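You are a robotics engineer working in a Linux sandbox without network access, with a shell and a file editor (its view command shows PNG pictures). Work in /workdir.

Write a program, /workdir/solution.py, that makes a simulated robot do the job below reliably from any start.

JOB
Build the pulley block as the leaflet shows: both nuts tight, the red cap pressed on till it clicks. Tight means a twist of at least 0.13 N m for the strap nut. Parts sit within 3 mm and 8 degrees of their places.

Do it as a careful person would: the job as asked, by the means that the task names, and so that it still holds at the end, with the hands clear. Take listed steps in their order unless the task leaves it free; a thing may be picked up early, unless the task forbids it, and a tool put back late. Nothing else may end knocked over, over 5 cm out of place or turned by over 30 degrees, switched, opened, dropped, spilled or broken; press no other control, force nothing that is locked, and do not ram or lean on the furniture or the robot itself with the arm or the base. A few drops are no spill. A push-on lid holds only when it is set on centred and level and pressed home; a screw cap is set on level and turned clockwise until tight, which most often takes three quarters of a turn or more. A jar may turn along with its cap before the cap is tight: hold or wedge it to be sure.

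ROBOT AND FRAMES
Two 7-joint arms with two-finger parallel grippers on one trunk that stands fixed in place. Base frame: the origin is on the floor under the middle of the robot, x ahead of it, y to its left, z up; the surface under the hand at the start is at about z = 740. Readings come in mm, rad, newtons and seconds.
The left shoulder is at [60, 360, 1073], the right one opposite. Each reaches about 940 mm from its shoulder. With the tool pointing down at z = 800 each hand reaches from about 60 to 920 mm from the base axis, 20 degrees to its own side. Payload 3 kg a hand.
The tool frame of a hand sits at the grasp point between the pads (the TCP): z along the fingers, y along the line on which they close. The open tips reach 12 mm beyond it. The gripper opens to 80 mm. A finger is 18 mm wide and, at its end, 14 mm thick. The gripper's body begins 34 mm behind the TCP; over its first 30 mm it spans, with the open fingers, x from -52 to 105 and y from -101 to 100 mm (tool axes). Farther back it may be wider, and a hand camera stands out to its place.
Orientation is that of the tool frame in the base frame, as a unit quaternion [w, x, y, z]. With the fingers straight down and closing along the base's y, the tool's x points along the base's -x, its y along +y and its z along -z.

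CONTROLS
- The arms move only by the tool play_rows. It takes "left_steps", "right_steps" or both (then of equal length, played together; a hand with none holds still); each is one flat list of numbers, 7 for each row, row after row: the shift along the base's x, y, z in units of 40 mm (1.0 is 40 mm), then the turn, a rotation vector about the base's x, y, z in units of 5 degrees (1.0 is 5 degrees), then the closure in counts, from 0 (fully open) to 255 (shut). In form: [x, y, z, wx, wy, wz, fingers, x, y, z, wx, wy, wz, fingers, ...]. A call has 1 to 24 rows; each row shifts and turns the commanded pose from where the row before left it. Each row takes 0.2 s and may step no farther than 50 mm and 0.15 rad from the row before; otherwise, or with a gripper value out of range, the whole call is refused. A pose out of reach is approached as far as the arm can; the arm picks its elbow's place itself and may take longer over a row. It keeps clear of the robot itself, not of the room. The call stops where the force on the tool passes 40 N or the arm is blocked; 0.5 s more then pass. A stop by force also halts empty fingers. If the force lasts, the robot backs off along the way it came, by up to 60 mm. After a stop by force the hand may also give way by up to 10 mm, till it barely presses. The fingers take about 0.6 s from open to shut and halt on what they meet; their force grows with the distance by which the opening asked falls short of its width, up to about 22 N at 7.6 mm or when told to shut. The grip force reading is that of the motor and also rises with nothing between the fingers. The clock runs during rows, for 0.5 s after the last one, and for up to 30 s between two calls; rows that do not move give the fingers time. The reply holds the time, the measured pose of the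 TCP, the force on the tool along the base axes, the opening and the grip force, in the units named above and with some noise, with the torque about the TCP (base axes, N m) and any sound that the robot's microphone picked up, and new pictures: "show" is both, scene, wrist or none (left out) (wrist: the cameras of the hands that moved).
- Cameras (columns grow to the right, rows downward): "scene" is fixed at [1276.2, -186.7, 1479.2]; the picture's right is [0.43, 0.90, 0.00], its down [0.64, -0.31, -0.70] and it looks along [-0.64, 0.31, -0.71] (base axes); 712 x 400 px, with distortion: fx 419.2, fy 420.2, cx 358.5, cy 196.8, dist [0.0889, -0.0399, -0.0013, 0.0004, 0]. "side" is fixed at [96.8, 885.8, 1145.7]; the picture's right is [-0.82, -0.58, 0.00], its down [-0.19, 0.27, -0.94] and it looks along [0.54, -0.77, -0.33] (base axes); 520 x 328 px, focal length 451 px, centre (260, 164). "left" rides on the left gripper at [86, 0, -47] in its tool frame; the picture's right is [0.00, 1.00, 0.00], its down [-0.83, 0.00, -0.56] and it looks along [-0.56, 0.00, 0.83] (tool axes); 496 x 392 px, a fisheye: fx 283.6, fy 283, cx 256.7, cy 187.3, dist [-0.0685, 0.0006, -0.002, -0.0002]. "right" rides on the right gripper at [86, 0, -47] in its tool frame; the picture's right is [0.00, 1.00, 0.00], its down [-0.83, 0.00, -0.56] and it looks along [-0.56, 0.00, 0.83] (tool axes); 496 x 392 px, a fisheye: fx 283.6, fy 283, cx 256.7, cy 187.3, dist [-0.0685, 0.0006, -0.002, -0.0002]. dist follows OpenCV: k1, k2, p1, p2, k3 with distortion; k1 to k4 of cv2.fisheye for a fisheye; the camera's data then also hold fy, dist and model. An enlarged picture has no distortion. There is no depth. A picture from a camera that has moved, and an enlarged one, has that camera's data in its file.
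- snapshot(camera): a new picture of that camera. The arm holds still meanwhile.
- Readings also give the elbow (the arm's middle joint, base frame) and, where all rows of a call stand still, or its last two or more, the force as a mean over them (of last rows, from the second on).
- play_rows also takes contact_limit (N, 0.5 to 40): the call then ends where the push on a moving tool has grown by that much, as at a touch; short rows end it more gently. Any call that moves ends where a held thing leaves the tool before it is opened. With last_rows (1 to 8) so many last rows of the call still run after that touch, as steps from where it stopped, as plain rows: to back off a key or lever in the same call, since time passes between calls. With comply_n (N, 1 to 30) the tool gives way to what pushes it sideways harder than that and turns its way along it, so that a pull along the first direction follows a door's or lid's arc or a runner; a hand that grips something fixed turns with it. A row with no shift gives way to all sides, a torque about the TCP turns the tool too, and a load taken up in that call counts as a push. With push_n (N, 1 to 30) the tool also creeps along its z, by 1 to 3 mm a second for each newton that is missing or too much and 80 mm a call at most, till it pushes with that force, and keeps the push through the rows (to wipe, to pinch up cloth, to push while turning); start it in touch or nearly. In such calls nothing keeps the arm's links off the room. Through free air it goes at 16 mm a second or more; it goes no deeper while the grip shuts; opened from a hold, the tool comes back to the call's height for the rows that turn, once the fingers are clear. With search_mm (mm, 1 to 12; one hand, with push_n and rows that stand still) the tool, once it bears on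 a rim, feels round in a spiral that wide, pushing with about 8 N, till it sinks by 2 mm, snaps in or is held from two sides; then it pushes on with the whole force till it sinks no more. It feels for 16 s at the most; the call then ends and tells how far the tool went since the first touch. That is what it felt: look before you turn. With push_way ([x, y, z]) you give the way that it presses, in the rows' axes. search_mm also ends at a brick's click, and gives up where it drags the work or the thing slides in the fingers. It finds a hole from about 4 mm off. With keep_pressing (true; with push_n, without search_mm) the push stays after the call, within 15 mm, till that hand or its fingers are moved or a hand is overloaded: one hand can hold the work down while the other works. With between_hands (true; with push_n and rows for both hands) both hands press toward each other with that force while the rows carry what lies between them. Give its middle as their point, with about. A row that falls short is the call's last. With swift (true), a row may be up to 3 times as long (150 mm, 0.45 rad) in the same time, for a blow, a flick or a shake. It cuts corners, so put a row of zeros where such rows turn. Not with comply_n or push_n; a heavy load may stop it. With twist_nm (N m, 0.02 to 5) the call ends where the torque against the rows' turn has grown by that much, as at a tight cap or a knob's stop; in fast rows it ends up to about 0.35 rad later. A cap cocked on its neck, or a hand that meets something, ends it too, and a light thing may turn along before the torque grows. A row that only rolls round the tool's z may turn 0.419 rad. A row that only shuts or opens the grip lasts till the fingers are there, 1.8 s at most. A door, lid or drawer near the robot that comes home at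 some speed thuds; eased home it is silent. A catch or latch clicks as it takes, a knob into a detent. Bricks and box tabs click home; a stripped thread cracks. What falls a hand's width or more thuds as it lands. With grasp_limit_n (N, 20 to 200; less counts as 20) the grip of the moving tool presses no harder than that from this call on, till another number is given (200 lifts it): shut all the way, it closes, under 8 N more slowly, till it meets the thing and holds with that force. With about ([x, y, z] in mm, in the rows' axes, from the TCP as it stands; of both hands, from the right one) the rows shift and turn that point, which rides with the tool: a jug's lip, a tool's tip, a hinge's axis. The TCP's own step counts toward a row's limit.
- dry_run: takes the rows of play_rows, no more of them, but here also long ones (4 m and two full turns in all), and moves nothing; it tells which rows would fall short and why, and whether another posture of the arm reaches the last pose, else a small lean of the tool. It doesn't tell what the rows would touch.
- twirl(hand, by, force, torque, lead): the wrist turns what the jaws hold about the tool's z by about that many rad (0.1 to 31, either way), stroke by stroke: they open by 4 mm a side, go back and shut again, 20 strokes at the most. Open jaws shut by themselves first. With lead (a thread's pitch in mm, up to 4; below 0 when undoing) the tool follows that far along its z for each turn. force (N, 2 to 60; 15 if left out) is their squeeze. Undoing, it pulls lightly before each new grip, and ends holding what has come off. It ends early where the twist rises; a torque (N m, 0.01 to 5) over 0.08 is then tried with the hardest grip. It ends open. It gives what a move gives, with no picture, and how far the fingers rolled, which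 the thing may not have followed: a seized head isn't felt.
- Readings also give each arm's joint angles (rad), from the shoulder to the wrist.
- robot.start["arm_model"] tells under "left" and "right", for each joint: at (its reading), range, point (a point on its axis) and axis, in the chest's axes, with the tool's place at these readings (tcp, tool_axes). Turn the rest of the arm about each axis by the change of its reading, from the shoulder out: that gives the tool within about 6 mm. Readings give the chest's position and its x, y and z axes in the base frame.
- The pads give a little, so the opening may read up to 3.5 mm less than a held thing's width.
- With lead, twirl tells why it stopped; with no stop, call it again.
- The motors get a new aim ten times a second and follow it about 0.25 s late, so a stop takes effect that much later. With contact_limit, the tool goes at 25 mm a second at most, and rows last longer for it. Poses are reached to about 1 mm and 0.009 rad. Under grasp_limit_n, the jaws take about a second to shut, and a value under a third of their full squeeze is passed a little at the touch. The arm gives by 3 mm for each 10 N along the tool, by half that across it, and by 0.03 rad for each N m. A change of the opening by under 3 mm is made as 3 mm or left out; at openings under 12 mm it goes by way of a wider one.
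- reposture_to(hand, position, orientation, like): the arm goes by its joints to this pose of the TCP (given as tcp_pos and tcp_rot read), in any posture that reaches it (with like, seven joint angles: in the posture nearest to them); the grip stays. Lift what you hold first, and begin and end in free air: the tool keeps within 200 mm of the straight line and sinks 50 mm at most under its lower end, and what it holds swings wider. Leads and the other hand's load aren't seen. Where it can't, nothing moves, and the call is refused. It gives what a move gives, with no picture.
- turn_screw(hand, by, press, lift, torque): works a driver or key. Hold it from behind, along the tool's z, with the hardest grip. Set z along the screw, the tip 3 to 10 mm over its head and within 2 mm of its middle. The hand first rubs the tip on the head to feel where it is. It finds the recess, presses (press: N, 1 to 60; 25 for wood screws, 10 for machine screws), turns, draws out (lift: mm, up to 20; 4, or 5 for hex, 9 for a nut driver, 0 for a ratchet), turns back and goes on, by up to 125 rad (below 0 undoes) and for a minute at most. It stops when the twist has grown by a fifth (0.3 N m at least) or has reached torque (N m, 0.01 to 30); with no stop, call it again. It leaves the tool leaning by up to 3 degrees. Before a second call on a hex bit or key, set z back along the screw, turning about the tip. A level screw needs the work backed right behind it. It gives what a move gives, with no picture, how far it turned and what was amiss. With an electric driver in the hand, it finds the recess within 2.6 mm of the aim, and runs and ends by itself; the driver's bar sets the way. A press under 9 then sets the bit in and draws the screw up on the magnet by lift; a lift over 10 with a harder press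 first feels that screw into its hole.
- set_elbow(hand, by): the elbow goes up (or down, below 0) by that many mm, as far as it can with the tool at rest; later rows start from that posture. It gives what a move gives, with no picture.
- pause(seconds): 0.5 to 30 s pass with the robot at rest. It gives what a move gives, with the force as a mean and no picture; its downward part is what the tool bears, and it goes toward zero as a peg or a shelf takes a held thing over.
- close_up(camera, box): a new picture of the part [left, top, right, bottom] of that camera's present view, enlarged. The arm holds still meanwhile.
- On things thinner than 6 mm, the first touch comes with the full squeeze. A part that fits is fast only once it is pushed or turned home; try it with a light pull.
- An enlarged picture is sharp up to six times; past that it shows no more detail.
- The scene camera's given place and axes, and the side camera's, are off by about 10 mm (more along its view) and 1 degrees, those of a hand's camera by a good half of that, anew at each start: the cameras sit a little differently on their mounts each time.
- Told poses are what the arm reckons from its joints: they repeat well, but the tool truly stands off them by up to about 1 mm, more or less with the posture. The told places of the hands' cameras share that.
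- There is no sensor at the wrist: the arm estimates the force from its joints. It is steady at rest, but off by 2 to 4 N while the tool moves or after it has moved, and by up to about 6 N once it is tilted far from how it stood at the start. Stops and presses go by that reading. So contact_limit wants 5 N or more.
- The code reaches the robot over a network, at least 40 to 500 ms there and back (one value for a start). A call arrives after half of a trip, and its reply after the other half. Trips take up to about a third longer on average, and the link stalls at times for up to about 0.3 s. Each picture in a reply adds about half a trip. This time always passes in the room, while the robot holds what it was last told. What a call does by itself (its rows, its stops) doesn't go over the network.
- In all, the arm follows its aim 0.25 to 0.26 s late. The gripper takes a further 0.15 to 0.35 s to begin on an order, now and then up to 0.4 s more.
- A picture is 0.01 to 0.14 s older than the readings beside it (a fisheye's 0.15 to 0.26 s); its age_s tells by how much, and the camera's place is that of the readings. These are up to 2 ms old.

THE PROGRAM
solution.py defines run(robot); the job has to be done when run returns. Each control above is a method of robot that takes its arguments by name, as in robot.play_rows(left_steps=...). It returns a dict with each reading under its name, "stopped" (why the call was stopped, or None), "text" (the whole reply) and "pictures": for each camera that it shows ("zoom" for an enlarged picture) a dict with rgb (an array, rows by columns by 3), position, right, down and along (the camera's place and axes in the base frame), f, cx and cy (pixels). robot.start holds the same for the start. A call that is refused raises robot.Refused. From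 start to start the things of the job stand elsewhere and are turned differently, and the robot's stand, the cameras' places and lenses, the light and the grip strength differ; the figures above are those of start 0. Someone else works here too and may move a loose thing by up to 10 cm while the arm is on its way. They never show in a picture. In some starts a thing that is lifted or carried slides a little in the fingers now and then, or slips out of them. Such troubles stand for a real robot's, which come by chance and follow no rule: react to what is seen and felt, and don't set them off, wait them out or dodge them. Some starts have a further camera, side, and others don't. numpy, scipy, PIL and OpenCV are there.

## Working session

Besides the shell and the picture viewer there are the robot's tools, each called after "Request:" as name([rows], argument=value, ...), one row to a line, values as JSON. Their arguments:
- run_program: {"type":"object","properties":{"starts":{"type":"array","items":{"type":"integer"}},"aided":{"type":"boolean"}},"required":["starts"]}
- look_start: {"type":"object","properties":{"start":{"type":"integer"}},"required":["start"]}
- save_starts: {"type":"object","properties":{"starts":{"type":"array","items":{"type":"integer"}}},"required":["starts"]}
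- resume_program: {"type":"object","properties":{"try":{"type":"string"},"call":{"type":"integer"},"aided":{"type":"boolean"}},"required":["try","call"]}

Start 0 reads:
time_s: 0.0
left_tcp_pos: [489.3, 351.0, 1003.5]
left_tcp_rot: [0.001, -0.001, 1.0, -0.002]
left_force: [0.0, 0.0, 0.0]
left_moment: [0.0, 0.0, 0.0]
left_width: 80.1
left_grip_force: 0.1
left_joint angles: [0.024, -0.265, -0.005, 2.55, 0.002, 0.853, 0.021]
left_elbow: [57.0, 361.0, 1400.2]
right_tcp_pos: [539.1, -134.8, 1008.3]
right_tcp_rot: [0.0, -0.001, 1.0, 0.0]
right_force: [0.0, 0.0, 0.0]
right_moment: [0.0, 0.0, 0.0]
right_width: 80.1
right_grip_force: 0.0
right_joint angles: [0.363, 0.017, 0.077, 2.218, -0.002, 0.906, 0.44]
right_elbow: [140.1, -323.0, 1387.2]
chest position: [0.1, -0.0, 1073.0]
chest axes: [[1.0, 0.0004, 0.0], [-0.0004, 1.0, 0.0], [0.0, 0.0, 1.0]]
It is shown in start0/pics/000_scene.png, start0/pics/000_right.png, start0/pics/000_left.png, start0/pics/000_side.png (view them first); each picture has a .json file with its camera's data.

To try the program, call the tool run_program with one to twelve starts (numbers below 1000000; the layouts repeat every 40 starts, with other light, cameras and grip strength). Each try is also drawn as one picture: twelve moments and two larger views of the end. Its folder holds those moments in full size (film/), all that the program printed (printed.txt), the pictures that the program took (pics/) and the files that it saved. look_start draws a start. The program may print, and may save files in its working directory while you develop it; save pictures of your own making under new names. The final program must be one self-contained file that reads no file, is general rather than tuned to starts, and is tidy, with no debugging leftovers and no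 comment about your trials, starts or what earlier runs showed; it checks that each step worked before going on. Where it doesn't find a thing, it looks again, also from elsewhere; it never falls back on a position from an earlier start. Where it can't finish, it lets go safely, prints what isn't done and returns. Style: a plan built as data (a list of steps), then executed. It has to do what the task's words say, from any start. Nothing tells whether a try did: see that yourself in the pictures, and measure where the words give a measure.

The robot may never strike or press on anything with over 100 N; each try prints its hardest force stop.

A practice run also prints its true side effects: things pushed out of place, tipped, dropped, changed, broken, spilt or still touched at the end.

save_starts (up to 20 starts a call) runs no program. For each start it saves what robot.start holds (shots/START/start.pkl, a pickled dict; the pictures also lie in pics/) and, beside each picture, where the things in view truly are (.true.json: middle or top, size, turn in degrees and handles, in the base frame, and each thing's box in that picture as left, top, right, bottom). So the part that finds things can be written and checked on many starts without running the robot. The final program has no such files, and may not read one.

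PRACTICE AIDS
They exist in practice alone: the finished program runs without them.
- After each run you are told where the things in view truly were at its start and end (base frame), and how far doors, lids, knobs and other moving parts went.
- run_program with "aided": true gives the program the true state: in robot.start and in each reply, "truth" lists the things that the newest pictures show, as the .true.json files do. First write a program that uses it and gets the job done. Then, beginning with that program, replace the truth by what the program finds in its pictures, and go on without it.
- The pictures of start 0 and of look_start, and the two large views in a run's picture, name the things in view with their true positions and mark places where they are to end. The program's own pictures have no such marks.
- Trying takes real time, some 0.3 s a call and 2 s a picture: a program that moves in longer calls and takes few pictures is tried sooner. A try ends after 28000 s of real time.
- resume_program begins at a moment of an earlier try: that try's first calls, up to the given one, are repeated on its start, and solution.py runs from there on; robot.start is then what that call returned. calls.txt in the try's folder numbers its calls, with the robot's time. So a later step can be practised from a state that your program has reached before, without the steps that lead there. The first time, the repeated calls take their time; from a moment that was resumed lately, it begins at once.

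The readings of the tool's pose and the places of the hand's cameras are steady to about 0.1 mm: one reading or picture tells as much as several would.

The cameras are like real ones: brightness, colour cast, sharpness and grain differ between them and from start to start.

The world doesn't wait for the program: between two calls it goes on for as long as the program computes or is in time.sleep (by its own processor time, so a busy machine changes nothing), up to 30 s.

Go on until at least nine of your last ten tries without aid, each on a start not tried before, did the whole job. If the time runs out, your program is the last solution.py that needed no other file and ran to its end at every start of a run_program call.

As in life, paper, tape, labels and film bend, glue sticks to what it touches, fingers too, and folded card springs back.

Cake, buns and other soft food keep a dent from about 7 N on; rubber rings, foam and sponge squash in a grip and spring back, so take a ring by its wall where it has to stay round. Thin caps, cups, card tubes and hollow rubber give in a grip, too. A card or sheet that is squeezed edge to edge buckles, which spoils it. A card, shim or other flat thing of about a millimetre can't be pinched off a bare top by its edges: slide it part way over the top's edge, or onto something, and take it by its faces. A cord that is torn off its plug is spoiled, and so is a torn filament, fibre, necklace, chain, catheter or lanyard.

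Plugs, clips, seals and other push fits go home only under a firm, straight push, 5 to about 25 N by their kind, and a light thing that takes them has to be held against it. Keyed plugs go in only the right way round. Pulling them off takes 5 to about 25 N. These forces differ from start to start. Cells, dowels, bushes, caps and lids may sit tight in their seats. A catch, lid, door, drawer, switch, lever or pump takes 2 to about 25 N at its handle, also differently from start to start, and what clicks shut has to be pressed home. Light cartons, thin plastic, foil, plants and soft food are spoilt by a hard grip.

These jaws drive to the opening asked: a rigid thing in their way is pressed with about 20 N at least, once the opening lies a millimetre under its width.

```bash
cd /workdir; ls -laR . | head -50; cat start0/pics/*.json; nproc; free -g; python3 -V
```

```text
.:
total 16
drwxr-xr-x  4 agent agent 4096 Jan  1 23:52 .
drwxr-xr-x 22 root  root  4096 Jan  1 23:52 ..
drwxr-xr-x  2 agent agent 4096 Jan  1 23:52 pics
drwxr-xr-x  3 agent agent 4096 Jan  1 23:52 start0

./pics:
total 8
drwxr-xr-x 2 agent agent 4096 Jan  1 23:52 .
drwxr-xr-x 4 agent agent 4096 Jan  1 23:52 ..

./start0:
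total 12
drwxr-xr-x 3 agent agent 4096 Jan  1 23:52 .
drwxr-xr-x 4 agent agent 4096 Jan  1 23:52 ..
drwxr-xr-x 2 agent agent 4096 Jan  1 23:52 pics

./start0/pics:
total 1452
drwxr-xr-x 2 agent agent   4096 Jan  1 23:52 .
drwxr-xr-x 3 agent agent   4096 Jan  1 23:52 ..
-rw-r--r-- 1 agent agent    271 Jan  1  1970 000_left.json
-rw-r--r-- 1 agent agent 343335 Jan  1  1970 000_left.png
-rw-r--r-- 1 agent agent    270 Jan  1  1970 000_right.json
-rw-r--r-- 1 agent agent 333378 Jan  1  1970 000_right.png
-rw-r--r-- 1 agent agent    276 Jan  1  1970 000_scene.json
-rw-r--r-- 1 agent agent 426970 Jan  1  1970 000_scene.png
-rw-r--r-- 1 agent agent    195 Jan  1  1970 000_side.json
-rw-r--r-- 1 agent agent 349165 Jan  1  1970 000_side.png
{"position": [403.4, 351.1, 1051.7], "right": [-0.0018, 1.0, -0.002], "down": [0.8259, 0.0026, 0.5638], "along": [0.5638, -0.0006, -0.8259], "f": 283.6, "cx": 256.7, "cy": 187.3, "fy": 283.0, "dist": [-0.0685, 0.0006, -0.002, -0.0002], "model": "fisheye", "age_s": 0.217}{"position": [454.8, -134.9, 1056.2], "right": [-0.0017, 1.0, 0.0007], "down": [0.8272, 0.001, 0.5618], "along": [0.5618, 0.0014, -0.8272], "f": 283.6, "cx": 256.7, "cy": 187.3, "fy": 283.0, "dist": [-0.0685, 0.0006, -0.002, -0.0002], "model": "fisheye", "age_s": 0.199}{"position": [1276.2, -186.7, 1479.2], "right": [0.4331, 0.9013, 0.0], "down": [0.6395, -0.3073, -0.7047], "along": [-0.6351, 0.3052, -0.7095], "f": 419.2, "cx": 358.5, "cy": 196.8, "fy": 420.2, "dist": [0.0889, -0.0399, -0.0013, 0.0004, 0], "model": "radial", "age_s": 0.118}{"position": [96.8, 885.8, 1145.7], "right": [-0.8176, -0.5758, 0.0], "down": [-0.1888, 0.2681, -0.9447], "along": [0.544, -0.7724, -0.3279], "f": 450.6, "cx": 260.0, "cy": 164.0, "age_s": 0.119}2
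               total        used        free      shared  buff/cache   available
Mem:               3           0           3           0           0           3
Swap:              0           0           0
Python 3.13.15
```

View /workdir/start0/pics/000_scene.png

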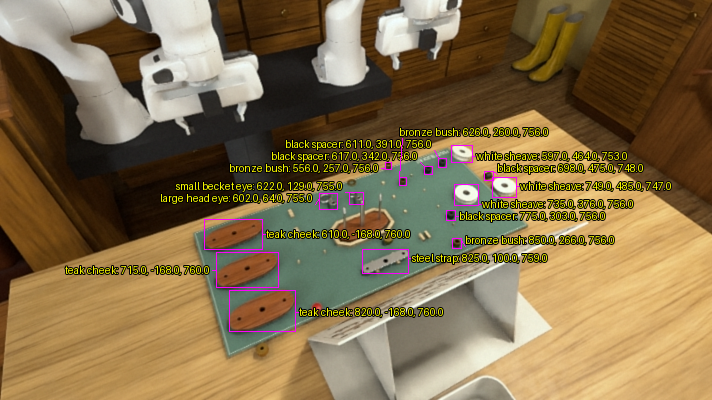

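View /workdir/start0/pics/000_right.png

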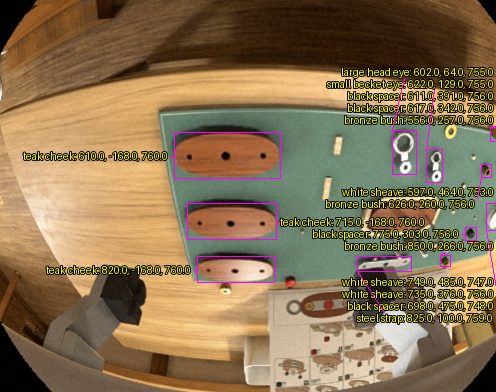

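View /workdir/start0/pics/000_left.png

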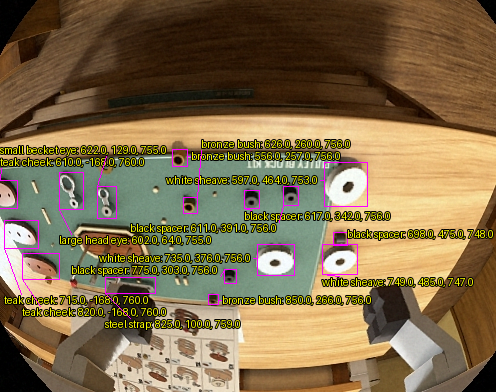

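View /workdir/start0/pics/000_side.png

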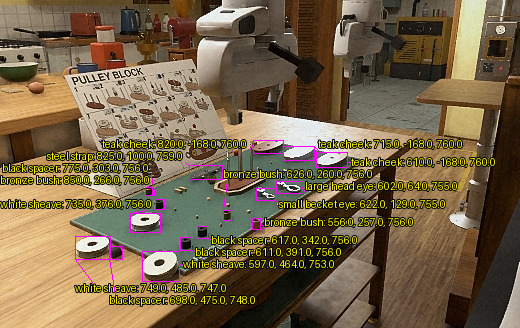

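Request:
save_starts(starts=[0,1,2,3,4,5,6,7,8,9,10,11,12,13,14,15,16,17,18,19])

```text
shots/0: start.pkl, pics/000_scene.true.json, pics/000_right.true.json, pics/000_left.true.json, pics/000_side.true.json
shots/1: start.pkl, pics/000_scene.true.json, pics/000_right.true.json, pics/000_left.true.json, pics/000_side.true.json
shots/2: start.pkl, pics/000_scene.true.json, pics/000_right.true.json, pics/000_left.true.json, pics/000_side.true.json
shots/3: start.pkl, pics/000_scene.true.json, pics/000_right.true.json, pics/000_left.true.json, pics/000_side.true.json
shots/4: start.pkl, pics/000_scene.true.json, pics/000_right.true.json, pics/000_left.true.json, pics/000_side.true.json
shots/5: start.pkl, pics/000_scene.true.json, pics/000_right.true.json, pics/000_left.true.json, pics/000_side.true.json
shots/6: start.pkl, pics/000_scene.true.json, pics/000_right.true.json, pics/000_left.true.json, pics/000_side.true.json
shots/7: start.pkl, pics/000_scene.true.json, pics/000_right.true.json, pics/000_left.true.json, pics/000_side.true.json
shots/8: start.pkl, pics/000_scene.true.json, pics/000_right.true.json, pics/000_left.true.json, pics/000_side.true.json
shots/9: start.pkl, pics/000_scene.true.json, pics/000_right.true.json, pics/000_left.true.json, pics/000_side.true.json
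shots/10: start.pkl, pics/000_scene.true.json, pics/000_right.true.json, pics/000_left.true.json, pics/000_side.true.json
shots/11: start.pkl, pics/000_scene.true.json, pics/000_right.true.json, pics/000_left.true.json, pics/000_side.true.json
shots/12: start.pkl, pics/000_scene.true.json, pics/000_right.true.json, pics/000_left.true.json, pics/000_side.true.json
shots/13: start.pkl, pics/000_scene.true.json, pics/000_right.true.json, pics/000_left.true.json, pics/000_side.true.json
shots/14: start.pkl, pics/000_scene.true.json, pics/000_right.true.json, pics/000_left.true.json, pics/000_side.true.json
shots/15: start.pkl, pics/000_scene.true.json, pics/000_right.true.json, pics/000_left.true.json, pics/000_side.true.json
shots/16: start.pkl, pics/000_scene.true.json, pics/000_right.true.json, pics/000_left.true.json, pics/000_side.true.json
shots/17: start.pkl, pics/000_scene.true.json, pics/000_right.true.json, pics/000_left.true.json, pics/000_side.true.json
shots/18: start.pkl, pics/000_scene.true.json, pics/000_right.true.json, pics/000_left.true.json, pics/000_side.true.json
shots/19: start.pkl, pics/000_scene.true.json, pics/000_right.true.json, pics/000_left.true.json, pics/000_side.true.json
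```

```bash
cd /workdir; ls shots/0 shots/0/pics; python3 -c "
import json,pickle
for c in ['scene']:
    d=json.load(open(f'shots/0/pics/000_{c}.true.json'))
    print(type(d))
    for x in (d if isinstance(d,list) else d.items()): print(x)
s=pickle.load(open('shots/0/start.pkl','rb'))
for k,v in s.items():
    if k=='pictures':
        for c,p in v.items(): print(c,{a:(b.shape if hasattr(b,'shape') else b) for a,b in p.items()})
    else: print(k,v)
"
```

```text
shots/0:
pics
start.pkl

shots/0/pics:
000_left.json
000_left.png
000_left.true.json
000_right.json
000_right.png
000_right.true.json
000_scene.json
000_scene.png
000_scene.true.json
000_side.json
000_side.png
000_side.true.json
<class 'dict'>
('time_s', 0.0)
('things', [{'name': 'bronze bush', 'centre': [556.0, 257.0, 756.0], 'size': [16.0, 16.0, 14.0], 'yaw': 112.0, 'tilt': 0, 'foot_top_z': [749.0, 763.0], 'box': [385, 162, 391, 169]}, {'name': 'white sheave', 'centre': [597.0, 464.0, 753.0], 'size': [56.0, 56.0, 14.0], 'yaw': -74.0, 'tilt': 13, 'foot_top_z': [738.0, 768.0], 'box': [451, 145, 472, 162]}, {'name': 'black spacer', 'centre': [617.0, 342.0, 756.0], 'size': [18.0, 18.0, 15.0], 'yaw': -172.0, 'tilt': 0, 'foot_top_z': [749.0, 764.0], 'box': [424, 166, 432, 174]}, {'name': 'black spacer', 'centre': [611.0, 391.0, 756.0], 'size': [18.0, 18.0, 15.0], 'yaw': 176.0, 'tilt': 0, 'foot_top_z': [749.0, 764.0], 'box': [438, 158, 446, 167]}, {'name': 'teak cheek', 'centre': [610.0, -168.0, 760.0], 'size': [126.0, 59.0, 7.0], 'yaw': -90.0, 'tilt': 0, 'foot_top_z': [757.0, 764.0], 'box': [204, 219, 262, 249]}, {'name': 'bronze bush', 'centre': [850.0, 266.0, 756.0], 'size': [16.0, 16.0, 14.0], 'yaw': 56.0, 'tilt': 0, 'foot_top_z': [749.0, 763.0], 'box': [452, 238, 461, 248]}, {'name': 'white sheave', 'centre':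 [749.0, 485.0, 747.0], 'size': [56.0, 56.0, 14.0], 'yaw': -83.0, 'tilt': 0, 'foot_top_z': [740.0, 754.0], 'box': [492, 177, 516, 197]}, {'name': 'small becket eye', 'centre': [622.0, 129.0, 755.0], 'size': [48.0, 22.0, 15.0], 'yaw': -174.0, 'tilt': 11, 'foot_top_z': [743.0, 767.0], 'box': [349, 192, 363, 204]}, {'name': 'large head eye', 'centre': [602.0, 64.0, 755.0], 'size': [61.0, 38.0, 15.0], 'yaw': -168.0, 'tilt': 6, 'foot_top_z': [745.0, 766.0], 'box': [319, 193, 337, 209]}, {'name': 'teak cheek', 'centre': [715.0, -168.0, 760.0], 'size': [126.0, 59.0, 7.0], 'yaw': -90.0, 'tilt': 0, 'foot_top_z': [757.0, 764.0], 'box': [216, 252, 278, 287]}, {'name': 'bronze bush', 'centre': [626.0, 260.0, 756.0], 'size': [16.0, 16.0, 14.0], 'yaw': -99.0, 'tilt': 0, 'foot_top_z': [749.0, 763.0], 'box': [399, 177, 406, 185]}, {'name': 'white sheave', 'centre': [735.0, 376.0, 756.0], 'size': [56.0, 56.0, 14.0], 'yaw': -105.0, 'tilt': 0, 'foot_top_z': [749.0, 763.0], 'box': [454, 184, 478, 205]}, {'name': 'black spacer', 'centre': [698.0, 475.0, 748.0], 'size': [18.0, 18.0, 15.0], 'yaw': -3.0, 'tilt': 90, 'foot_top_z': [737.0, 760.0], 'box': [484, 171, 493, 180]}, {'name': 'black spacer', 'centre': [775.0, 303.0, 756.0], 'size': [18.0, 18.0, 15.0], 'yaw': 47.0, 'tilt': 0, 'foot_top_z': [749.0, 764.0], 'box': [446, 210, 455, 220]}, {'name': 'teak cheek', 'centre': [820.0, -168.0, 760.0], 'size': [126.0, 59.0, 7.0], 'yaw': -90.0, 'tilt': 0, 'foot_top_z': [757.0, 764.0], 'box': [229, 290, 295, 331]}, {'name': 'steel strap', 'centre': [825.0, 100.0, 759.0], 'size': [110.0, 22.0, 4.0], 'yaw': -90.0, 'tilt': 0, 'foot_top_z': [757.0, 761.0], 'box': [362, 249, 408, 273]}])
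stopped None
text time_s: 0.0
left_tcp_pos: [489.3, 351.0, 1003.5]
left_tcp_rot: [0.001, -0.001, 1.0, -0.002]
left_force: [0.0, 0.0, 0.0]
left_moment: [0.0, 0.0, 0.0]
left_width: 80.1
left_grip_force: 0.1
left_joint angles: [0.024, -0.265, -0.005, 2.55, 0.002, 0.853, 0.021]
left_elbow: [57.0, 361.0, 1400.2]
right_tcp_pos: [539.1, -134.8, 1008.3]
right_tcp_rot: [0.0, -0.001, 1.0, 0.0]
right_force: [0.0, 0.0, 0.0]
right_moment: [0.0, 0.0, 0.0]
right_width: 80.1
right_grip_force: 0.0
right_joint angles: [0.363, 0.017, 0.077, 2.218, -0.002, 0.906, 0.44]
right_elbow: [140.1, -323.0, 1387.2]
chest position: [0.1, -0.0, 1073.0]
chest axes: [[1.0, 0.0004, 0.0], [-0.0004, 1.0, 0.0], [0.0, 0.0, 1.0]]
time_s 0.0
left_tcp_pos [489.3, 351.0, 1003.5]
left_tcp_rot [0.001, -0.001, 1.0, -0.002]
left_force [0.0, 0.0, 0.0]
left_moment [0.0, 0.0, 0.0]
left_width 80.1
left_grip_force 0.1
left_joint angles [0.024, -0.265, -0.005, 2.55, 0.002, 0.853, 0.021]
left_elbow [57.0, 361.0, 1400.2]
right_tcp_pos [539.1, -134.8, 1008.3]
right_tcp_rot [0.0, -0.001, 1.0, 0.0]
right_force [0.0, 0.0, 0.0]
right_moment [0.0, 0.0, 0.0]
right_width 80.1
right_grip_force 0.0
right_joint angles [0.363, 0.017, 0.077, 2.218, -0.002, 0.906, 0.44]
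right_elbow [140.1, -323.0, 1387.2]
chest position [0.1, -0.0, 1073.0]
chest axes [[1.0, 0.0004, 0.0], [-0.0004, 1.0, 0.0], [0.0, 0.0, 1.0]]
scene {'position': (3,), 'right': (3,), 'down': (3,), 'along': (3,), 'f': 419.2, 'cx': 358.5, 'cy': 196.8, 'fy': 420.2, 'dist': (5,), 'model': 'radial', 'age_s': 0.118, 'rgb': (400, 712, 3)}
right {'position': (3,), 'right': (3,), 'down': (3,), 'along': (3,), 'f': 283.6, 'cx': 256.7, 'cy': 187.3, 'fy': 283.0, 'dist': (4,), 'model': 'fisheye', 'age_s': 0.199, 'rgb': (392, 496, 3)}
left {'position': (3,), 'right': (3,), 'down': (3,), 'along': (3,), 'f': 283.6, 'cx': 256.7, 'cy': 187.3, 'fy': 283.0, 'dist': (4,), 'model': 'fisheye', 'age_s': 0.217, 'rgb': (392, 496, 3)}
side {'position': (3,), 'right': (3,), 'down': (3,), 'along': (3,), 'f': 450.6, 'cx': 260.0, 'cy': 164.0, 'age_s': 0.119, 'rgb': (328, 520, 3)}
arm_model {'left': {'at': [0.02531, -0.26477, -0.00489, 2.55028, 0.00192, 0.85382, 0.02059], 'range': [[-2.86234, 2.86234], [-1.72788, 1.72788], [-2.86234, 2.86234], [0.10472, 3.03687], [-2.86234, 2.86234], [-0.57596, 3.12414], [-3.64774, 2.07694]], 'point': [[60.0, 360.0, 0.0], [60.0, 360.0, 0.0], [-22.7, 362.1, 305.0], [56.9, 360.5, 326.6], [401.0, 353.2, 137.3], [401.0, 353.2, 137.3], [489.2, 351.2, 30.5]], 'axis': [[0.0, 0.0, -1.0], [0.0252, 0.9997, 0.0], [0.2617, -0.0066, -0.9651], [0.0205, 0.9998, -0.0013], [-0.7552, 0.0163, 0.6553], [0.0192, 0.9998, -0.0028], [-0.0024, 0.0028, 1.0]], 'slides': [False, False, False, False, False, False, False], 'tcp': [489.4, 350.9, -69.5], 'tool_axes': [[-1.0, -0.0014, -0.0023], [-0.0014, 1.0, -0.0028], [0.0024, -0.0028, -1.0]]}, 'right': {'at': [0.36285, 0.01798, 0.07662, 2.21814, -0.00209, 0.90565, 0.43947], 'range': [[-2.86234, 2.86234], [-1.72788, 1.72788], [-2.86234, 2.86234], [0.10472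, 3.03687], [-2.86234, 2.86234], [-0.57596, 3.12414], [-3.64774, 2.07694]], 'point': [[60.0, -360.0, 0.0], [60.0, -360.0, 0.0], [65.3, -358.0, 315.9], [140.0, -322.9, 314.5], [459.4, -172.5, 142.4], [459.4, -172.5, 142.4], [539.0, -135.0, 35.3]], 'axis': [[0.0, 0.0, 1.0], [-0.355, 0.9349, 0.0], [0.0168, 0.0064, 0.9998], [-0.4254, 0.905, 0.0014], [0.7117, 0.3355, -0.6172], [-0.4266, 0.9045, -0.0003], [0.0, -0.0003, -1.0]], 'slides': [False, False, False, False, False, False, False], 'tcp': [539.0, -135.0, -64.7], 'tool_axes': [[-1.0, -0.0012, 0.0], [-0.0012, 1.0, -0.0003], [0.0, -0.0003, -1.0]]}}
```

Request:
save_starts(starts=[20,21,22,23,24,25,26,27,28,29])

```text
shots/20: start.pkl, pics/000_scene.true.json, pics/000_right.true.json, pics/000_left.true.json, pics/000_side.true.json
shots/21: start.pkl, pics/000_scene.true.json, pics/000_right.true.json, pics/000_left.true.json, pics/000_side.true.json
shots/22: start.pkl, pics/000_scene.true.json, pics/000_right.true.json, pics/000_left.true.json, pics/000_side.true.json
shots/23: start.pkl, pics/000_scene.true.json, pics/000_right.true.json, pics/000_left.true.json, pics/000_side.true.json
shots/24: start.pkl, pics/000_scene.true.json, pics/000_right.true.json, pics/000_left.true.json, pics/000_side.true.json
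shots/25: start.pkl, pics/000_scene.true.json, pics/000_right.true.json, pics/000_left.true.json, pics/000_side.true.json
shots/26: start.pkl, pics/000_scene.true.json, pics/000_right.true.json, pics/000_left.true.json, pics/000_side.true.json
shots/27: start.pkl, pics/000_scene.true.json, pics/000_right.true.json, pics/000_left.true.json, pics/000_side.true.json
shots/28: start.pkl, pics/000_scene.true.json, pics/000_right.true.json, pics/000_left.true.json, pics/000_side.true.json
shots/29: start.pkl, pics/000_scene.true.json, pics/000_right.true.json, pics/000_left.true.json, pics/000_side.true.json
```

Request:
save_starts(starts=[30,31,32,33,34,35,36,37,38,39])

```text
shots/30: start.pkl, pics/000_scene.true.json, pics/000_right.true.json, pics/000_left.true.json, pics/000_side.true.json
shots/31: start.pkl, pics/000_scene.true.json, pics/000_right.true.json, pics/000_left.true.json, pics/000_side.true.json
shots/32: start.pkl, pics/000_scene.true.json, pics/000_right.true.json, pics/000_left.true.json, pics/000_side.true.json
shots/33: start.pkl, pics/000_scene.true.json, pics/000_right.true.json, pics/000_left.true.json, pics/000_side.true.json
shots/34: start.pkl, pics/000_scene.true.json, pics/000_right.true.json, pics/000_left.true.json, pics/000_side.true.json
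shots/35: start.pkl, pics/000_scene.true.json, pics/000_right.true.json, pics/000_left.true.json, pics/000_side.true.json
shots/36: start.pkl, pics/000_scene.true.json, pics/000_right.true.json, pics/000_left.true.json, pics/000_side.true.json
shots/37: start.pkl, pics/000_scene.true.json, pics/000_right.true.json, pics/000_left.true.json, pics/000_side.true.json
shots/38: start.pkl, pics/000_scene.true.json, pics/000_right.true.json, pics/000_left.true.json, pics/000_side.true.json
shots/39: start.pkl, pics/000_scene.true.json, pics/000_right.true.json, pics/000_left.true.json, pics/000_side.true.json
```

```bash
cd /workdir; python3 -c "
import json,pickle,glob
for s in range(0,12):
    T={}
    for f in glob.glob(f'shots/{s}/pics/*.true.json'):
        for t in json.load(open(f))['things']:
            T[(t['name'],tuple(t['centre']))]=t
    print('---',s)
    for k in sorted(T):
        t=T[k]; print('  ',t['name'],t['centre'],t['size'],t['yaw'],t['tilt'],{a:b for a,b in t.items() if a not in ('name','centre','size','yaw','tilt','box','foot_top_z')})
" | head -120
python3 -c "
from PIL import Image
W=Image.new('RGB',(712*2,400*3))
for i in range(6):
    W.paste(Image.open(f'/workdir/shots/{i}/pics/000_scene.png'),(712*(i%2),400*(i//2)))
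W.save('/tmp/a.png')"
```

```text
--- 0
   black spacer [611.0, 391.0, 756.0] [18.0, 18.0, 15.0] 176.0 0 {}
   black spacer [617.0, 342.0, 756.0] [18.0, 18.0, 15.0] -172.0 0 {}
   black spacer [698.0, 475.0, 748.0] [18.0, 18.0, 15.0] -3.0 90 {}
   black spacer [775.0, 303.0, 756.0] [18.0, 18.0, 15.0] 47.0 0 {}
   bronze bush [556.0, 257.0, 756.0] [16.0, 16.0, 14.0] 112.0 0 {}
   bronze bush [626.0, 260.0, 756.0] [16.0, 16.0, 14.0] -99.0 0 {}
   bronze bush [850.0, 266.0, 756.0] [16.0, 16.0, 14.0] 56.0 0 {}
   large head eye [602.0, 64.0, 755.0] [61.0, 38.0, 15.0] -168.0 6 {}
   small becket eye [622.0, 129.0, 755.0] [48.0, 22.0, 15.0] -174.0 11 {}
   steel strap [825.0, 100.0, 759.0] [110.0, 22.0, 4.0] -90.0 0 {}
   teak cheek [610.0, -168.0, 760.0] [126.0, 59.0, 7.0] -90.0 0 {}
   teak cheek [715.0, -168.0, 760.0] [126.0, 59.0, 7.0] -90.0 0 {}
   teak cheek [820.0, -168.0, 760.0] [126.0, 59.0, 7.0] -90.0 0 {}
   white sheave [597.0, 464.0, 753.0] [56.0, 56.0, 14.0] -74.0 13 {}
   white sheave [735.0, 376.0, 756.0] [56.0, 56.0, 14.0] -105.0 0 {}
   white sheave [749.0, 485.0, 747.0] [56.0, 56.0, 14.0] -83.0 0 {}
--- 1
   black spacer [526.0, 248.0, 756.0] [18.0, 18.0, 15.0] 150.0 0 {}
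   black spacer [730.0, 260.0, 756.0] [18.0, 18.0, 15.0] 28.0 0 {}
   black spacer [751.0, 323.0, 747.0] [18.0, 18.0, 15.0] 93.0 0 {}
   black spacer [774.0, 201.0, 756.0] [18.0, 18.0, 15.0] -30.0 0 {}
   bronze bush [512.0, 60.0, 756.0] [16.0, 16.0, 14.0] -79.0 0 {}
   bronze bush [526.0, 118.0, 756.0] [16.0, 16.0, 14.0] -89.0 0 {}
   bronze bush [614.0, 122.0, 756.0] [16.0, 16.0, 14.0] 26.0 0 {}
   large head eye [569.0, -165.0, 755.0] [61.0, 38.0, 15.0] 107.0 6 {}
   small becket eye [818.0, -171.0, 755.0] [48.0, 22.0, 15.0] 115.0 12 {}
   steel strap [775.0, -50.0, 759.0] [110.0, 22.0, 4.0] -90.0 0 {}
   teak cheek [560.0, -318.0, 760.0] [126.0, 59.0, 7.0] -90.0 0 {}
   teak cheek [665.0, -318.0, 760.0] [126.0, 59.0, 7.0] -90.0 0 {}
   teak cheek [770.0, -318.0, 760.0] [126.0, 59.0, 7.0] -90.0 0 {}
   white sheave [530.0, 350.0, 747.0] [56.0, 56.0, 14.0] 180.0 0 {}
   white sheave [645.0, 222.0, 756.0] [56.0, 56.0, 14.0] 72.0 0 {}
   white sheave [683.0, 369.0, 747.0] [56.0, 56.0, 14.0] 74.0 0 {}
--- 2
   black spacer [502.0, 235.0, 756.0] [18.0, 18.0, 15.0] -92.0 0 {}
   black spacer [512.0, 311.0, 756.0] [18.0, 18.0, 15.0] -88.0 0 {}
   black spacer [555.0, 300.0, 756.0] [18.0, 18.0, 15.0] 98.0 0 {}
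   black spacer [671.0, 294.0, 756.0] [18.0, 18.0, 15.0] -128.0 0 {}
   bronze bush [466.0, 110.0, 756.0] [16.0, 16.0, 14.0] 127.0 0 {}
   bronze bush [473.0, 42.0, 756.0] [16.0, 16.0, 14.0] -54.0 0 {}
   bronze bush [763.0, 168.0, 756.0] [16.0, 16.0, 14.0] -93.0 0 {}
   large head eye [493.0, -80.0, 755.0] [61.0, 38.0, 15.0] 21.0 6 {}
   small becket eye [492.0, -10.0, 755.0] [48.0, 22.0, 15.0] -145.0 11 {}
   steel strap [725.0, 0.0, 759.0] [110.0, 22.0, 4.0] -90.0 0 {}
   teak cheek [510.0, -268.0, 760.0] [126.0, 59.0, 7.0] -90.0 0 {}
   teak cheek [615.0, -268.0, 760.0] [126.0, 59.0, 7.0] -90.0 0 {}
   teak cheek [720.0, -268.0, 760.0] [126.0, 59.0, 7.0] -90.0 0 {}
   white sheave [596.0, 228.0, 756.0] [56.0, 56.0, 14.0] 84.0 0 {}
   white sheave [667.0, 394.0, 747.0] [56.0, 56.0, 14.0] -36.0 0 {}
   white sheave [733.0, 260.0, 756.0] [56.0, 56.0, 14.0] 82.0 0 {}
--- 3
   black spacer [467.0, 263.0, 756.0] [18.0, 18.0, 15.0] 0.0 0 {}
   black spacer [568.0, 264.0, 756.0] [18.0, 18.0, 15.0] 175.0 0 {}
   black spacer [639.0, 428.0, 748.0] [18.0, 18.0, 15.0] 3.0 90 {}
   black spacer [753.0, 332.0, 756.0] [18.0, 18.0, 15.0] 63.0 0 {}
   bronze bush [465.0, 67.0, 756.0] [16.0, 16.0, 14.0] 30.0 0 {}
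   bronze bush [589.0, 174.0, 756.0] [16.0, 16.0, 14.0] -117.0 0 {}
   bronze bush [644.0, 205.0, 756.0] [16.0, 16.0, 14.0] -100.0 0 {}
   large head eye [554.0, -89.0, 756.0] [61.0, 38.0, 15.0] -105.0 0 {}
   small becket eye [514.0, 72.0, 755.0] [48.0, 22.0, 15.0] 139.0 11 {}
   steel strap [725.0, 50.0, 759.0] [110.0, 22.0, 4.0] -90.0 0 {}
   teak cheek [510.0, -218.0, 760.0] [126.0, 59.0, 7.0] -90.0 0 {}
   teak cheek [615.0, -218.0, 760.0] [126.0, 59.0, 7.0] -90.0 0 {}
   teak cheek [720.0, -218.0, 760.0] [126.0, 59.0, 7.0] -90.0 0 {}
   white sheave [472.0, 328.0, 756.0] [56.0, 56.0, 14.0] -104.0 0 {}
   white sheave [518.0, 416.0, 753.0] [56.0, 56.0, 14.0] -49.0 12 {}
   white sheave [615.0, 466.0, 747.0] [56.0, 56.0, 14.0] -176.0 0 {}
--- 4
   black spacer [647.0, 412.0, 747.0] [18.0, 18.0, 15.0] 130.0 0 {}
   black spacer [697.0, 349.0, 756.0] [18.0, 18.0, 15.0] 1.0 0 {}
   black spacer [780.0, 238.0, 756.0] [18.0, 18.0, 15.0] -110.0 0 {}
   black spacer [819.0, 262.0, 756.0] [18.0, 18.0, 15.0] 90.0 0 {}
   bronze bush [579.0, 67.0, 756.0] [16.0, 16.0, 14.0] 155.0 0 {}
   bronze bush [651.0, 178.0, 756.0] [16.0, 16.0, 14.0] -25.0 0 {}
   bronze bush [750.0, 149.0, 756.0] [16.0, 16.0, 14.0] 150.0 0 {}
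   large head eye [705.0, -162.0, 755.0] [61.0, 38.0, 15.0] -172.0 6 {}
   small becket eye [633.0, 44.0, 755.0] [48.0, 22.0, 15.0] -136.0 11 {}
   steel strap [825.0, 0.0, 759.0] [110.0, 22.0, 4.0] -90.0 0 {}
   teak cheek [610.0, -268.0, 760.0] [126.0, 59.0, 7.0] -90.0 0 {}
   teak cheek [715.0, -268.0, 760.0] [126.0, 59.0, 7.0] -90.0 0 {}
   teak cheek [820.0, -268.0, 760.0] [126.0, 59.0, 7.0] -90.0 0 {}
   white sheave [578.0, 287.0, 756.0] [56.0, 56.0, 14.0] -113.0 0 {}
   white sheave [671.0, 240.0, 756.0] [56.0, 56.0, 14.0] -62.0 0 {}
   white sheave [848.0, 367.0, 752.0] [56.0, 56.0, 14.0] -135.0 12 {}
--- 5
   black spacer [559.0, 447.0, 756.0] [18.0, 18.0, 15.0] -98.0 0 {}
   black spacer [592.0, 411.0, 756.0] [18.0, 18.0, 15.0] -76.0 0 {}
   black spacer [685.0, 299.0, 756.0] [18.0, 18.0, 15.0] 33.0 0 {}
   black spacer [690.0, 498.0, 747.0] [18.0, 18.0, 15.0] -176.0 0 {}
   bronze bush [407.0, 88.0, 756.0] [16.0, 16.0, 14.0] -105.0 0 {}
   bronze bush [418.0, 28.0, 756.0] [16.0, 16.0, 14.0] -46.0 0 {}
   bronze bush [440.0, 196.0, 756.0] [16.0, 16.0, 14.0] -69.0 0 {}
   large head eye [484.0, 57.0, 755.0] [61.0, 38.0, 15.0] 27.0 6 {}
   small becket eye [431.0, 136.0, 755.0] [48.0, 22.0, 15.0] -180.0 11 {}
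   steel strap [675.0, 100.0, 759.0] [110.0, 22.0, 4.0] -90.0 0 {}
   teak cheek [460.0, -168.0, 760.0] [126.0, 59.0, 7.0] -90.0 0 {}
   teak cheek [565.0, -168.0, 760.0] [126.0, 59.0, 7.0] -90.0 0 {}
   teak cheek [670.0, -168.0, 760.0] [126.0, 59.0, 7.0] -90.0 0 {}
   white sheave [440.0, 424.0, 756.0] [56.0, 56.0, 14.0] -84.0 0 {}
   white sheave [587.0, 292.0, 756.0] [56.0, 56.0, 14.0] 29.0 0 {}
   white sheave [665.0, 390.0, 756.0] [56.0, 56.0, 14.0] -90.0 0 {}
--- 6
   black spacer [598.0, 449.0, 747.0] [18.0, 18.0, 15.0] 96.0 0 {}
   black spacer [745.0, 238.0, 756.0] [18.0, 18.0, 15.0] -124.0 0 {}
   black spacer [786.0, 384.0, 756.0] [18.0, 18.0, 15.0] 53.0 0 {}
   black spacer [850.0, 238.0, 756.0] [18.0, 18.0, 15.0] -174.0 0 {}
   bronze bush [540.0, 269.0, 747.0] [16.0, 16.0, 14.0] -90.0 90 {}
   bronze bush [559.0, 56.0, 756.0] [16.0, 16.0, 14.0] 172.0 0 {}
   bronze bush [866.0, 273.0, 756.0] [16.0, 16.0, 14.0] 31.0 0 {}
   large head eye [624.0, 35.0, 755.0] [61.0, 38.0, 15.0] 124.0 6 {}
   small becket eye [614.0, -53.0, 755.0] [48.0, 22.0, 15.0] -99.0 11 {}
   steel strap [825.0, 50.0, 759.0] [110.0, 22.0, 4.0] -90.0 0 {}
   teak cheek [610.0, -218.0, 760.0] [126.0, 59.0, 7.0] -90.0 0 {}
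   teak cheek [715.0, -218.0, 760.0] [126.0, 59.0, 7.0] -90.0 0 {}
   teak cheek [820.0, -218.0, 760.0] [126.0, 59.0, 7.0] -90.0 0 {}
   white sheave [684.0, 296.0, 756.0] [56.0, 56.0, 14.0] -89.0 0 {}
   white sheave [724.0, 404.0, 755.0] [56.0, 56.0, 14.0] -108.0 18 {}
   white sheave [761.0, 314.0, 756.0] [56.0, 56.0, 14.0] -66.0 0 {}
--- 7Exception ignored on flushing sys.stdout:
BrokenPipeError: [Errno 32] Broken pipe
```

View /tmp/a.png

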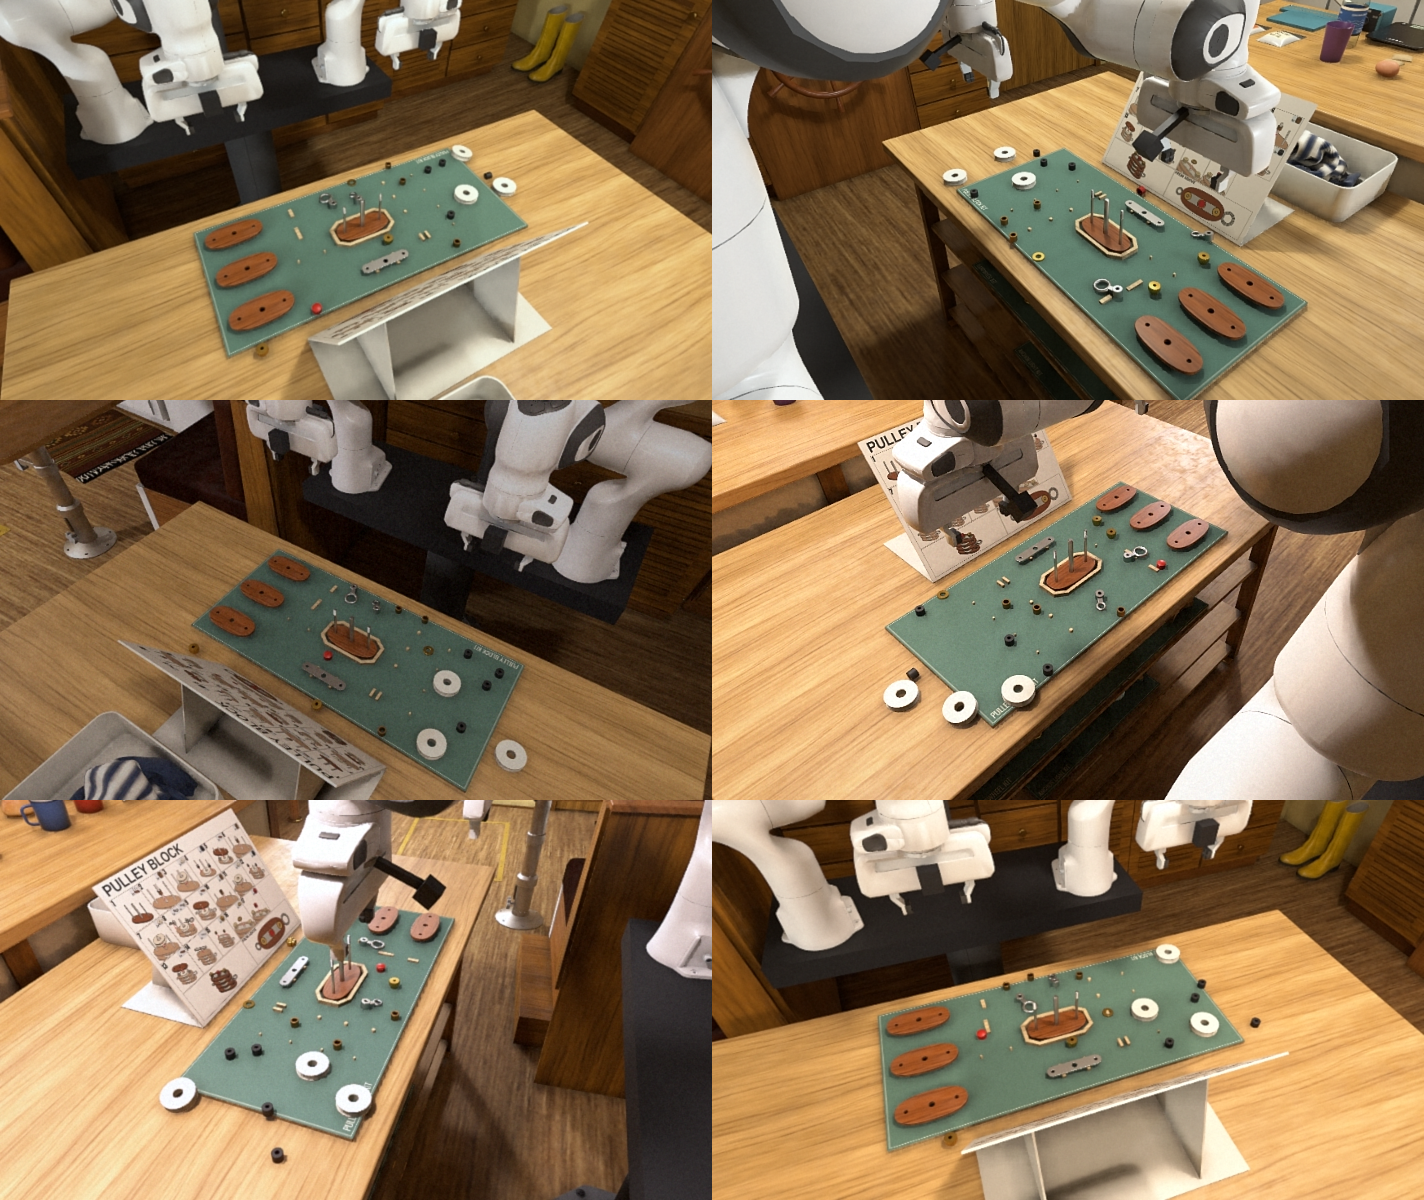

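```bash
cd /workdir; cat > solution.py <<'EOF'
import numpy as np
from scipy.spatial.transform import Rotation as Rot
from PIL import Image

def q2R(q): return Rot.from_quat([q[1],q[2],q[3],q[0]])
DOWN=Rot.from_matrix(np.diag([-1.,1,-1]))
def run(robot):
    st={'r':robot.start}
    def move(h,p,R=DOWN,g=0,show=None):
        r=st['r']
        p0=np.array(r[h+'_tcp_pos']);R0=q2R(r[h+'_tcp_rot'])
        d=np.array(p)-p0; w=(R*R0.inv()).as_rotvec()
        n=int(max(1,np.ceil(np.linalg.norm(d)/40),np.ceil(np.linalg.norm(w)/0.14)))
        row=list(d/n/40)+list(np.degrees(w)/n/5)+[g]
        kw={h+'_steps':[float(x) for x in row*n]}
        if show: kw['show']=show
        st['r']=robot.play_rows(**kw)
        print(st['r']['text'])
    robot.close_up(camera='side',box=[55,50,245,190])
    move('right',[540,-250,1010])
    Rt=Rot.from_euler('y',-15,degrees=True)*DOWN
    move('left',[760,100,1020],Rt,show='wrist')
    for box in ([100,100,400,392],[150,150,260,240],[250,150,360,240],[150,230,260,320],[250,230,360,320]):
        r=robot.close_up(camera='left',box=box)
        print(r['text'])
        print({k:(v.shape if k=='rgb' else v) for k,v in r['pictures']['zoom'].items()})
EOF
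```

```text
(no output)
```

Request:
run_program(starts=[0], aided=true)

```text
start 0: the program ran to its end; ended at 7 s after 8 calls; force stops 0; side effects: none; picture: runs/004_start0/film.png
truly, at the start (base frame, mm): bronze bush middle [556.0, 257.0, 756.0], turned 112.0 degrees; white sheave middle [597.0, 464.0, 753.0], turned -74.0 degrees; black spacer middle [617.0, 342.0, 756.0], turned -172.0 degrees; black spacer middle [611.0, 391.0, 756.0], turned 176.0 degrees; teak cheek middle [610.0, -168.0, 760.0], turned -90.0 degrees; bronze bush middle [850.0, 266.0, 756.0], turned 56.0 degrees; white sheave middle [749.0, 485.0, 747.0], turned -83.0 degrees; small becket eye middle [622.0, 129.0, 755.0], turned -174.0 degrees; large head eye middle [602.0, 64.0, 755.0], turned -168.0 degrees; teak cheek middle [715.0, -168.0, 760.0], turned -90.0 degrees; bronze bush middle [626.0, 260.0, 756.0], turned -99.0 degrees; white sheave middle [735.0, 376.0, 756.0], turned -105.0 degrees; black spacer middle [698.0, 475.0, 748.0], turned -3.0 degrees; black spacer middle [775.0, 303.0, 756.0], turned 47.0 degrees; teak cheek middle [820.0, -168.0, 760.0], turned -90.0 degrees; steel strap middle [825.0, 100.0, 759.0], turned -90.0 degrees
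truly, at the end (base frame, mm): bronze bush middle [556.0, 257.0, 756.0], turned 112.0 degrees; white sheave middle [597.0, 464.0, 753.0], turned -74.0 degrees; black spacer middle [617.0, 342.0, 756.0], turned -172.0 degrees; black spacer middle [611.0, 391.0, 756.0], turned 176.0 degrees; teak cheek middle [610.0, -168.0, 760.0], turned -90.0 degrees; bronze bush middle [850.0, 266.0, 756.0], turned 56.0 degrees; white sheave middle [749.0, 485.0, 747.0], turned -83.0 degrees; small becket eye middle [622.0, 129.0, 755.0], turned -174.0 degrees; large head eye middle [602.0, 64.0, 755.0], turned -168.0 degrees; teak cheek middle [715.0, -168.0, 760.0], turned -90.0 degrees; bronze bush middle [626.0, 260.0, 756.0], turned -99.0 degrees; white sheave middle [735.0, 376.0, 756.0], turned -105.0 degrees; black spacer middle [698.0, 475.0, 748.0], turned -3.0 degrees; black spacer middle [775.0, 303.0, 756.0], turned 47.0 degrees; teak cheek middle [820.0, -168.0, 760.0], turned -90.0 degrees; steel strap middle [825.0, 100.0, 759.0], turned -90.0 degrees
lbow: [113.0, -349.0, 1395.0]
right joints allow a turn about the tool's z of: [1.745, -3.84]
chest position: [0.1, 0.2, 1073.0]
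chest axes: [[1.0, -0.0001, 0.0], [0.0001, 1.0, -0.0003], [0.0, 0.0003, 1.0]]
time_s: 4.4
left_tcp_pos: [759.9, 99.2, 1020.3]
left_tcp_rot: [0.13, 0.0, 0.992, 0.003]
left_force: [0.3, -2.3, 1.8]
left_moment: [0.35, -0.03, 0.05]
left_width: 80.1
left_grip_force: 0.0
left_joint angles: [0.276, 0.543, 0.122, 1.503, -0.211, 0.869, 0.492]
left_elbow: [282.0, 286.9, 1300.8]
right_tcp_pos: [539.6, -250.0, 1010.2]
right_tcp_rot: [0.0, -0.001, 1.0, 0.0]
right_force: [0.6, -0.6, 2.2]
right_moment: [-0.02, -0.17, 0.09]
right_width: 80.1
right_grip_force: 0.0
right_joint angles: [0.255, -0.089, -0.028, 2.342, -0.003, 0.888, 0.227]
right_elbow: [113.0, -349.0, 1395.0]
left joints allow a turn about the tool's z of: [4.363, -1.745]
chest position: [-0.1, 0.1, 1073.0]
chest axes: [[1.0, 0.0, 0.0002], [0.0, 1.0, -0.0001], [-0.0002, 0.0001, 1.0]]
1.04 times; it has an f, cx and cy of its own
{'position': array([ 664.7,   99.6, 1044.9]), 'right': array([-5.0e-04,  1.0e+00,  4.6e-03]), 'down': array([ 0.6534, -0.0032,  0.757 ]), 'along': array([ 0.757 ,  0.0034, -0.6534]), 'f': 295.2, 'cx': 264.1, 'cy': 129.6, 'age_s': 0.207, 'rgb': (496, 496, 3)}
4.19 times; it has an f, cx and cy of its own
{'position': array([ 664.7,   99.8, 1044.9]), 'right': array([-6.0e-04,  1.0e+00,  4.2e-03]), 'down': array([ 0.6532, -0.0028,  0.7571]), 'along': array([ 0.7571,  0.0032, -0.6532]), 'f': 1188.9, 'cx': 481.9, 'cy': 212.2, 'age_s': 0.212, 'rgb': (496, 496, 3)}
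4.21 times; it has an f, cx and cy of its own
{'position': array([ 664.7,   99.9, 1044.9]), 'right': array([-5.0e-04,  1.0e+00,  4.2e-03]), 'down': array([ 0.6532, -0.0028,  0.7572]), 'along': array([ 0.7572,  0.0032, -0.6531]), 'f': 1194.5, 'cx': 28.3, 'cy': 212.3, 'age_s': 0.204, 'rgb': (496, 496, 3)}
3.83 times; it has an f, cx and cy of its own
{'position': array([ 664.7,   99.8, 1045. ]), 'right': array([-5.0e-04,  1.0e+00,  4.2e-03]), 'down': array([ 0.6531, -0.0028,  0.7572]), 'along': array([ 0.7572,  0.0031, -0.6531]), 'f': 1084.9, 'cx': 482.0, 'cy': -135.0, 'age_s': 0.216, 'rgb': (496, 496, 3)}
3.85 times; it has an f, cx and cy of its own
{'position': array([ 664.7,   99.8, 1044.9]), 'right': array([-5.0e-04,  1.0e+00,  4.2e-03]), 'down': array([ 0.6532, -0.0028,  0.7572]), 'along': array([ 0.7572,  0.0032, -0.6532]), 'f': 1093.1, 'cx': 28.0, 'cy': -136.8, 'age_s': 0.204, 'rgb': (496, 496, 3)}
```

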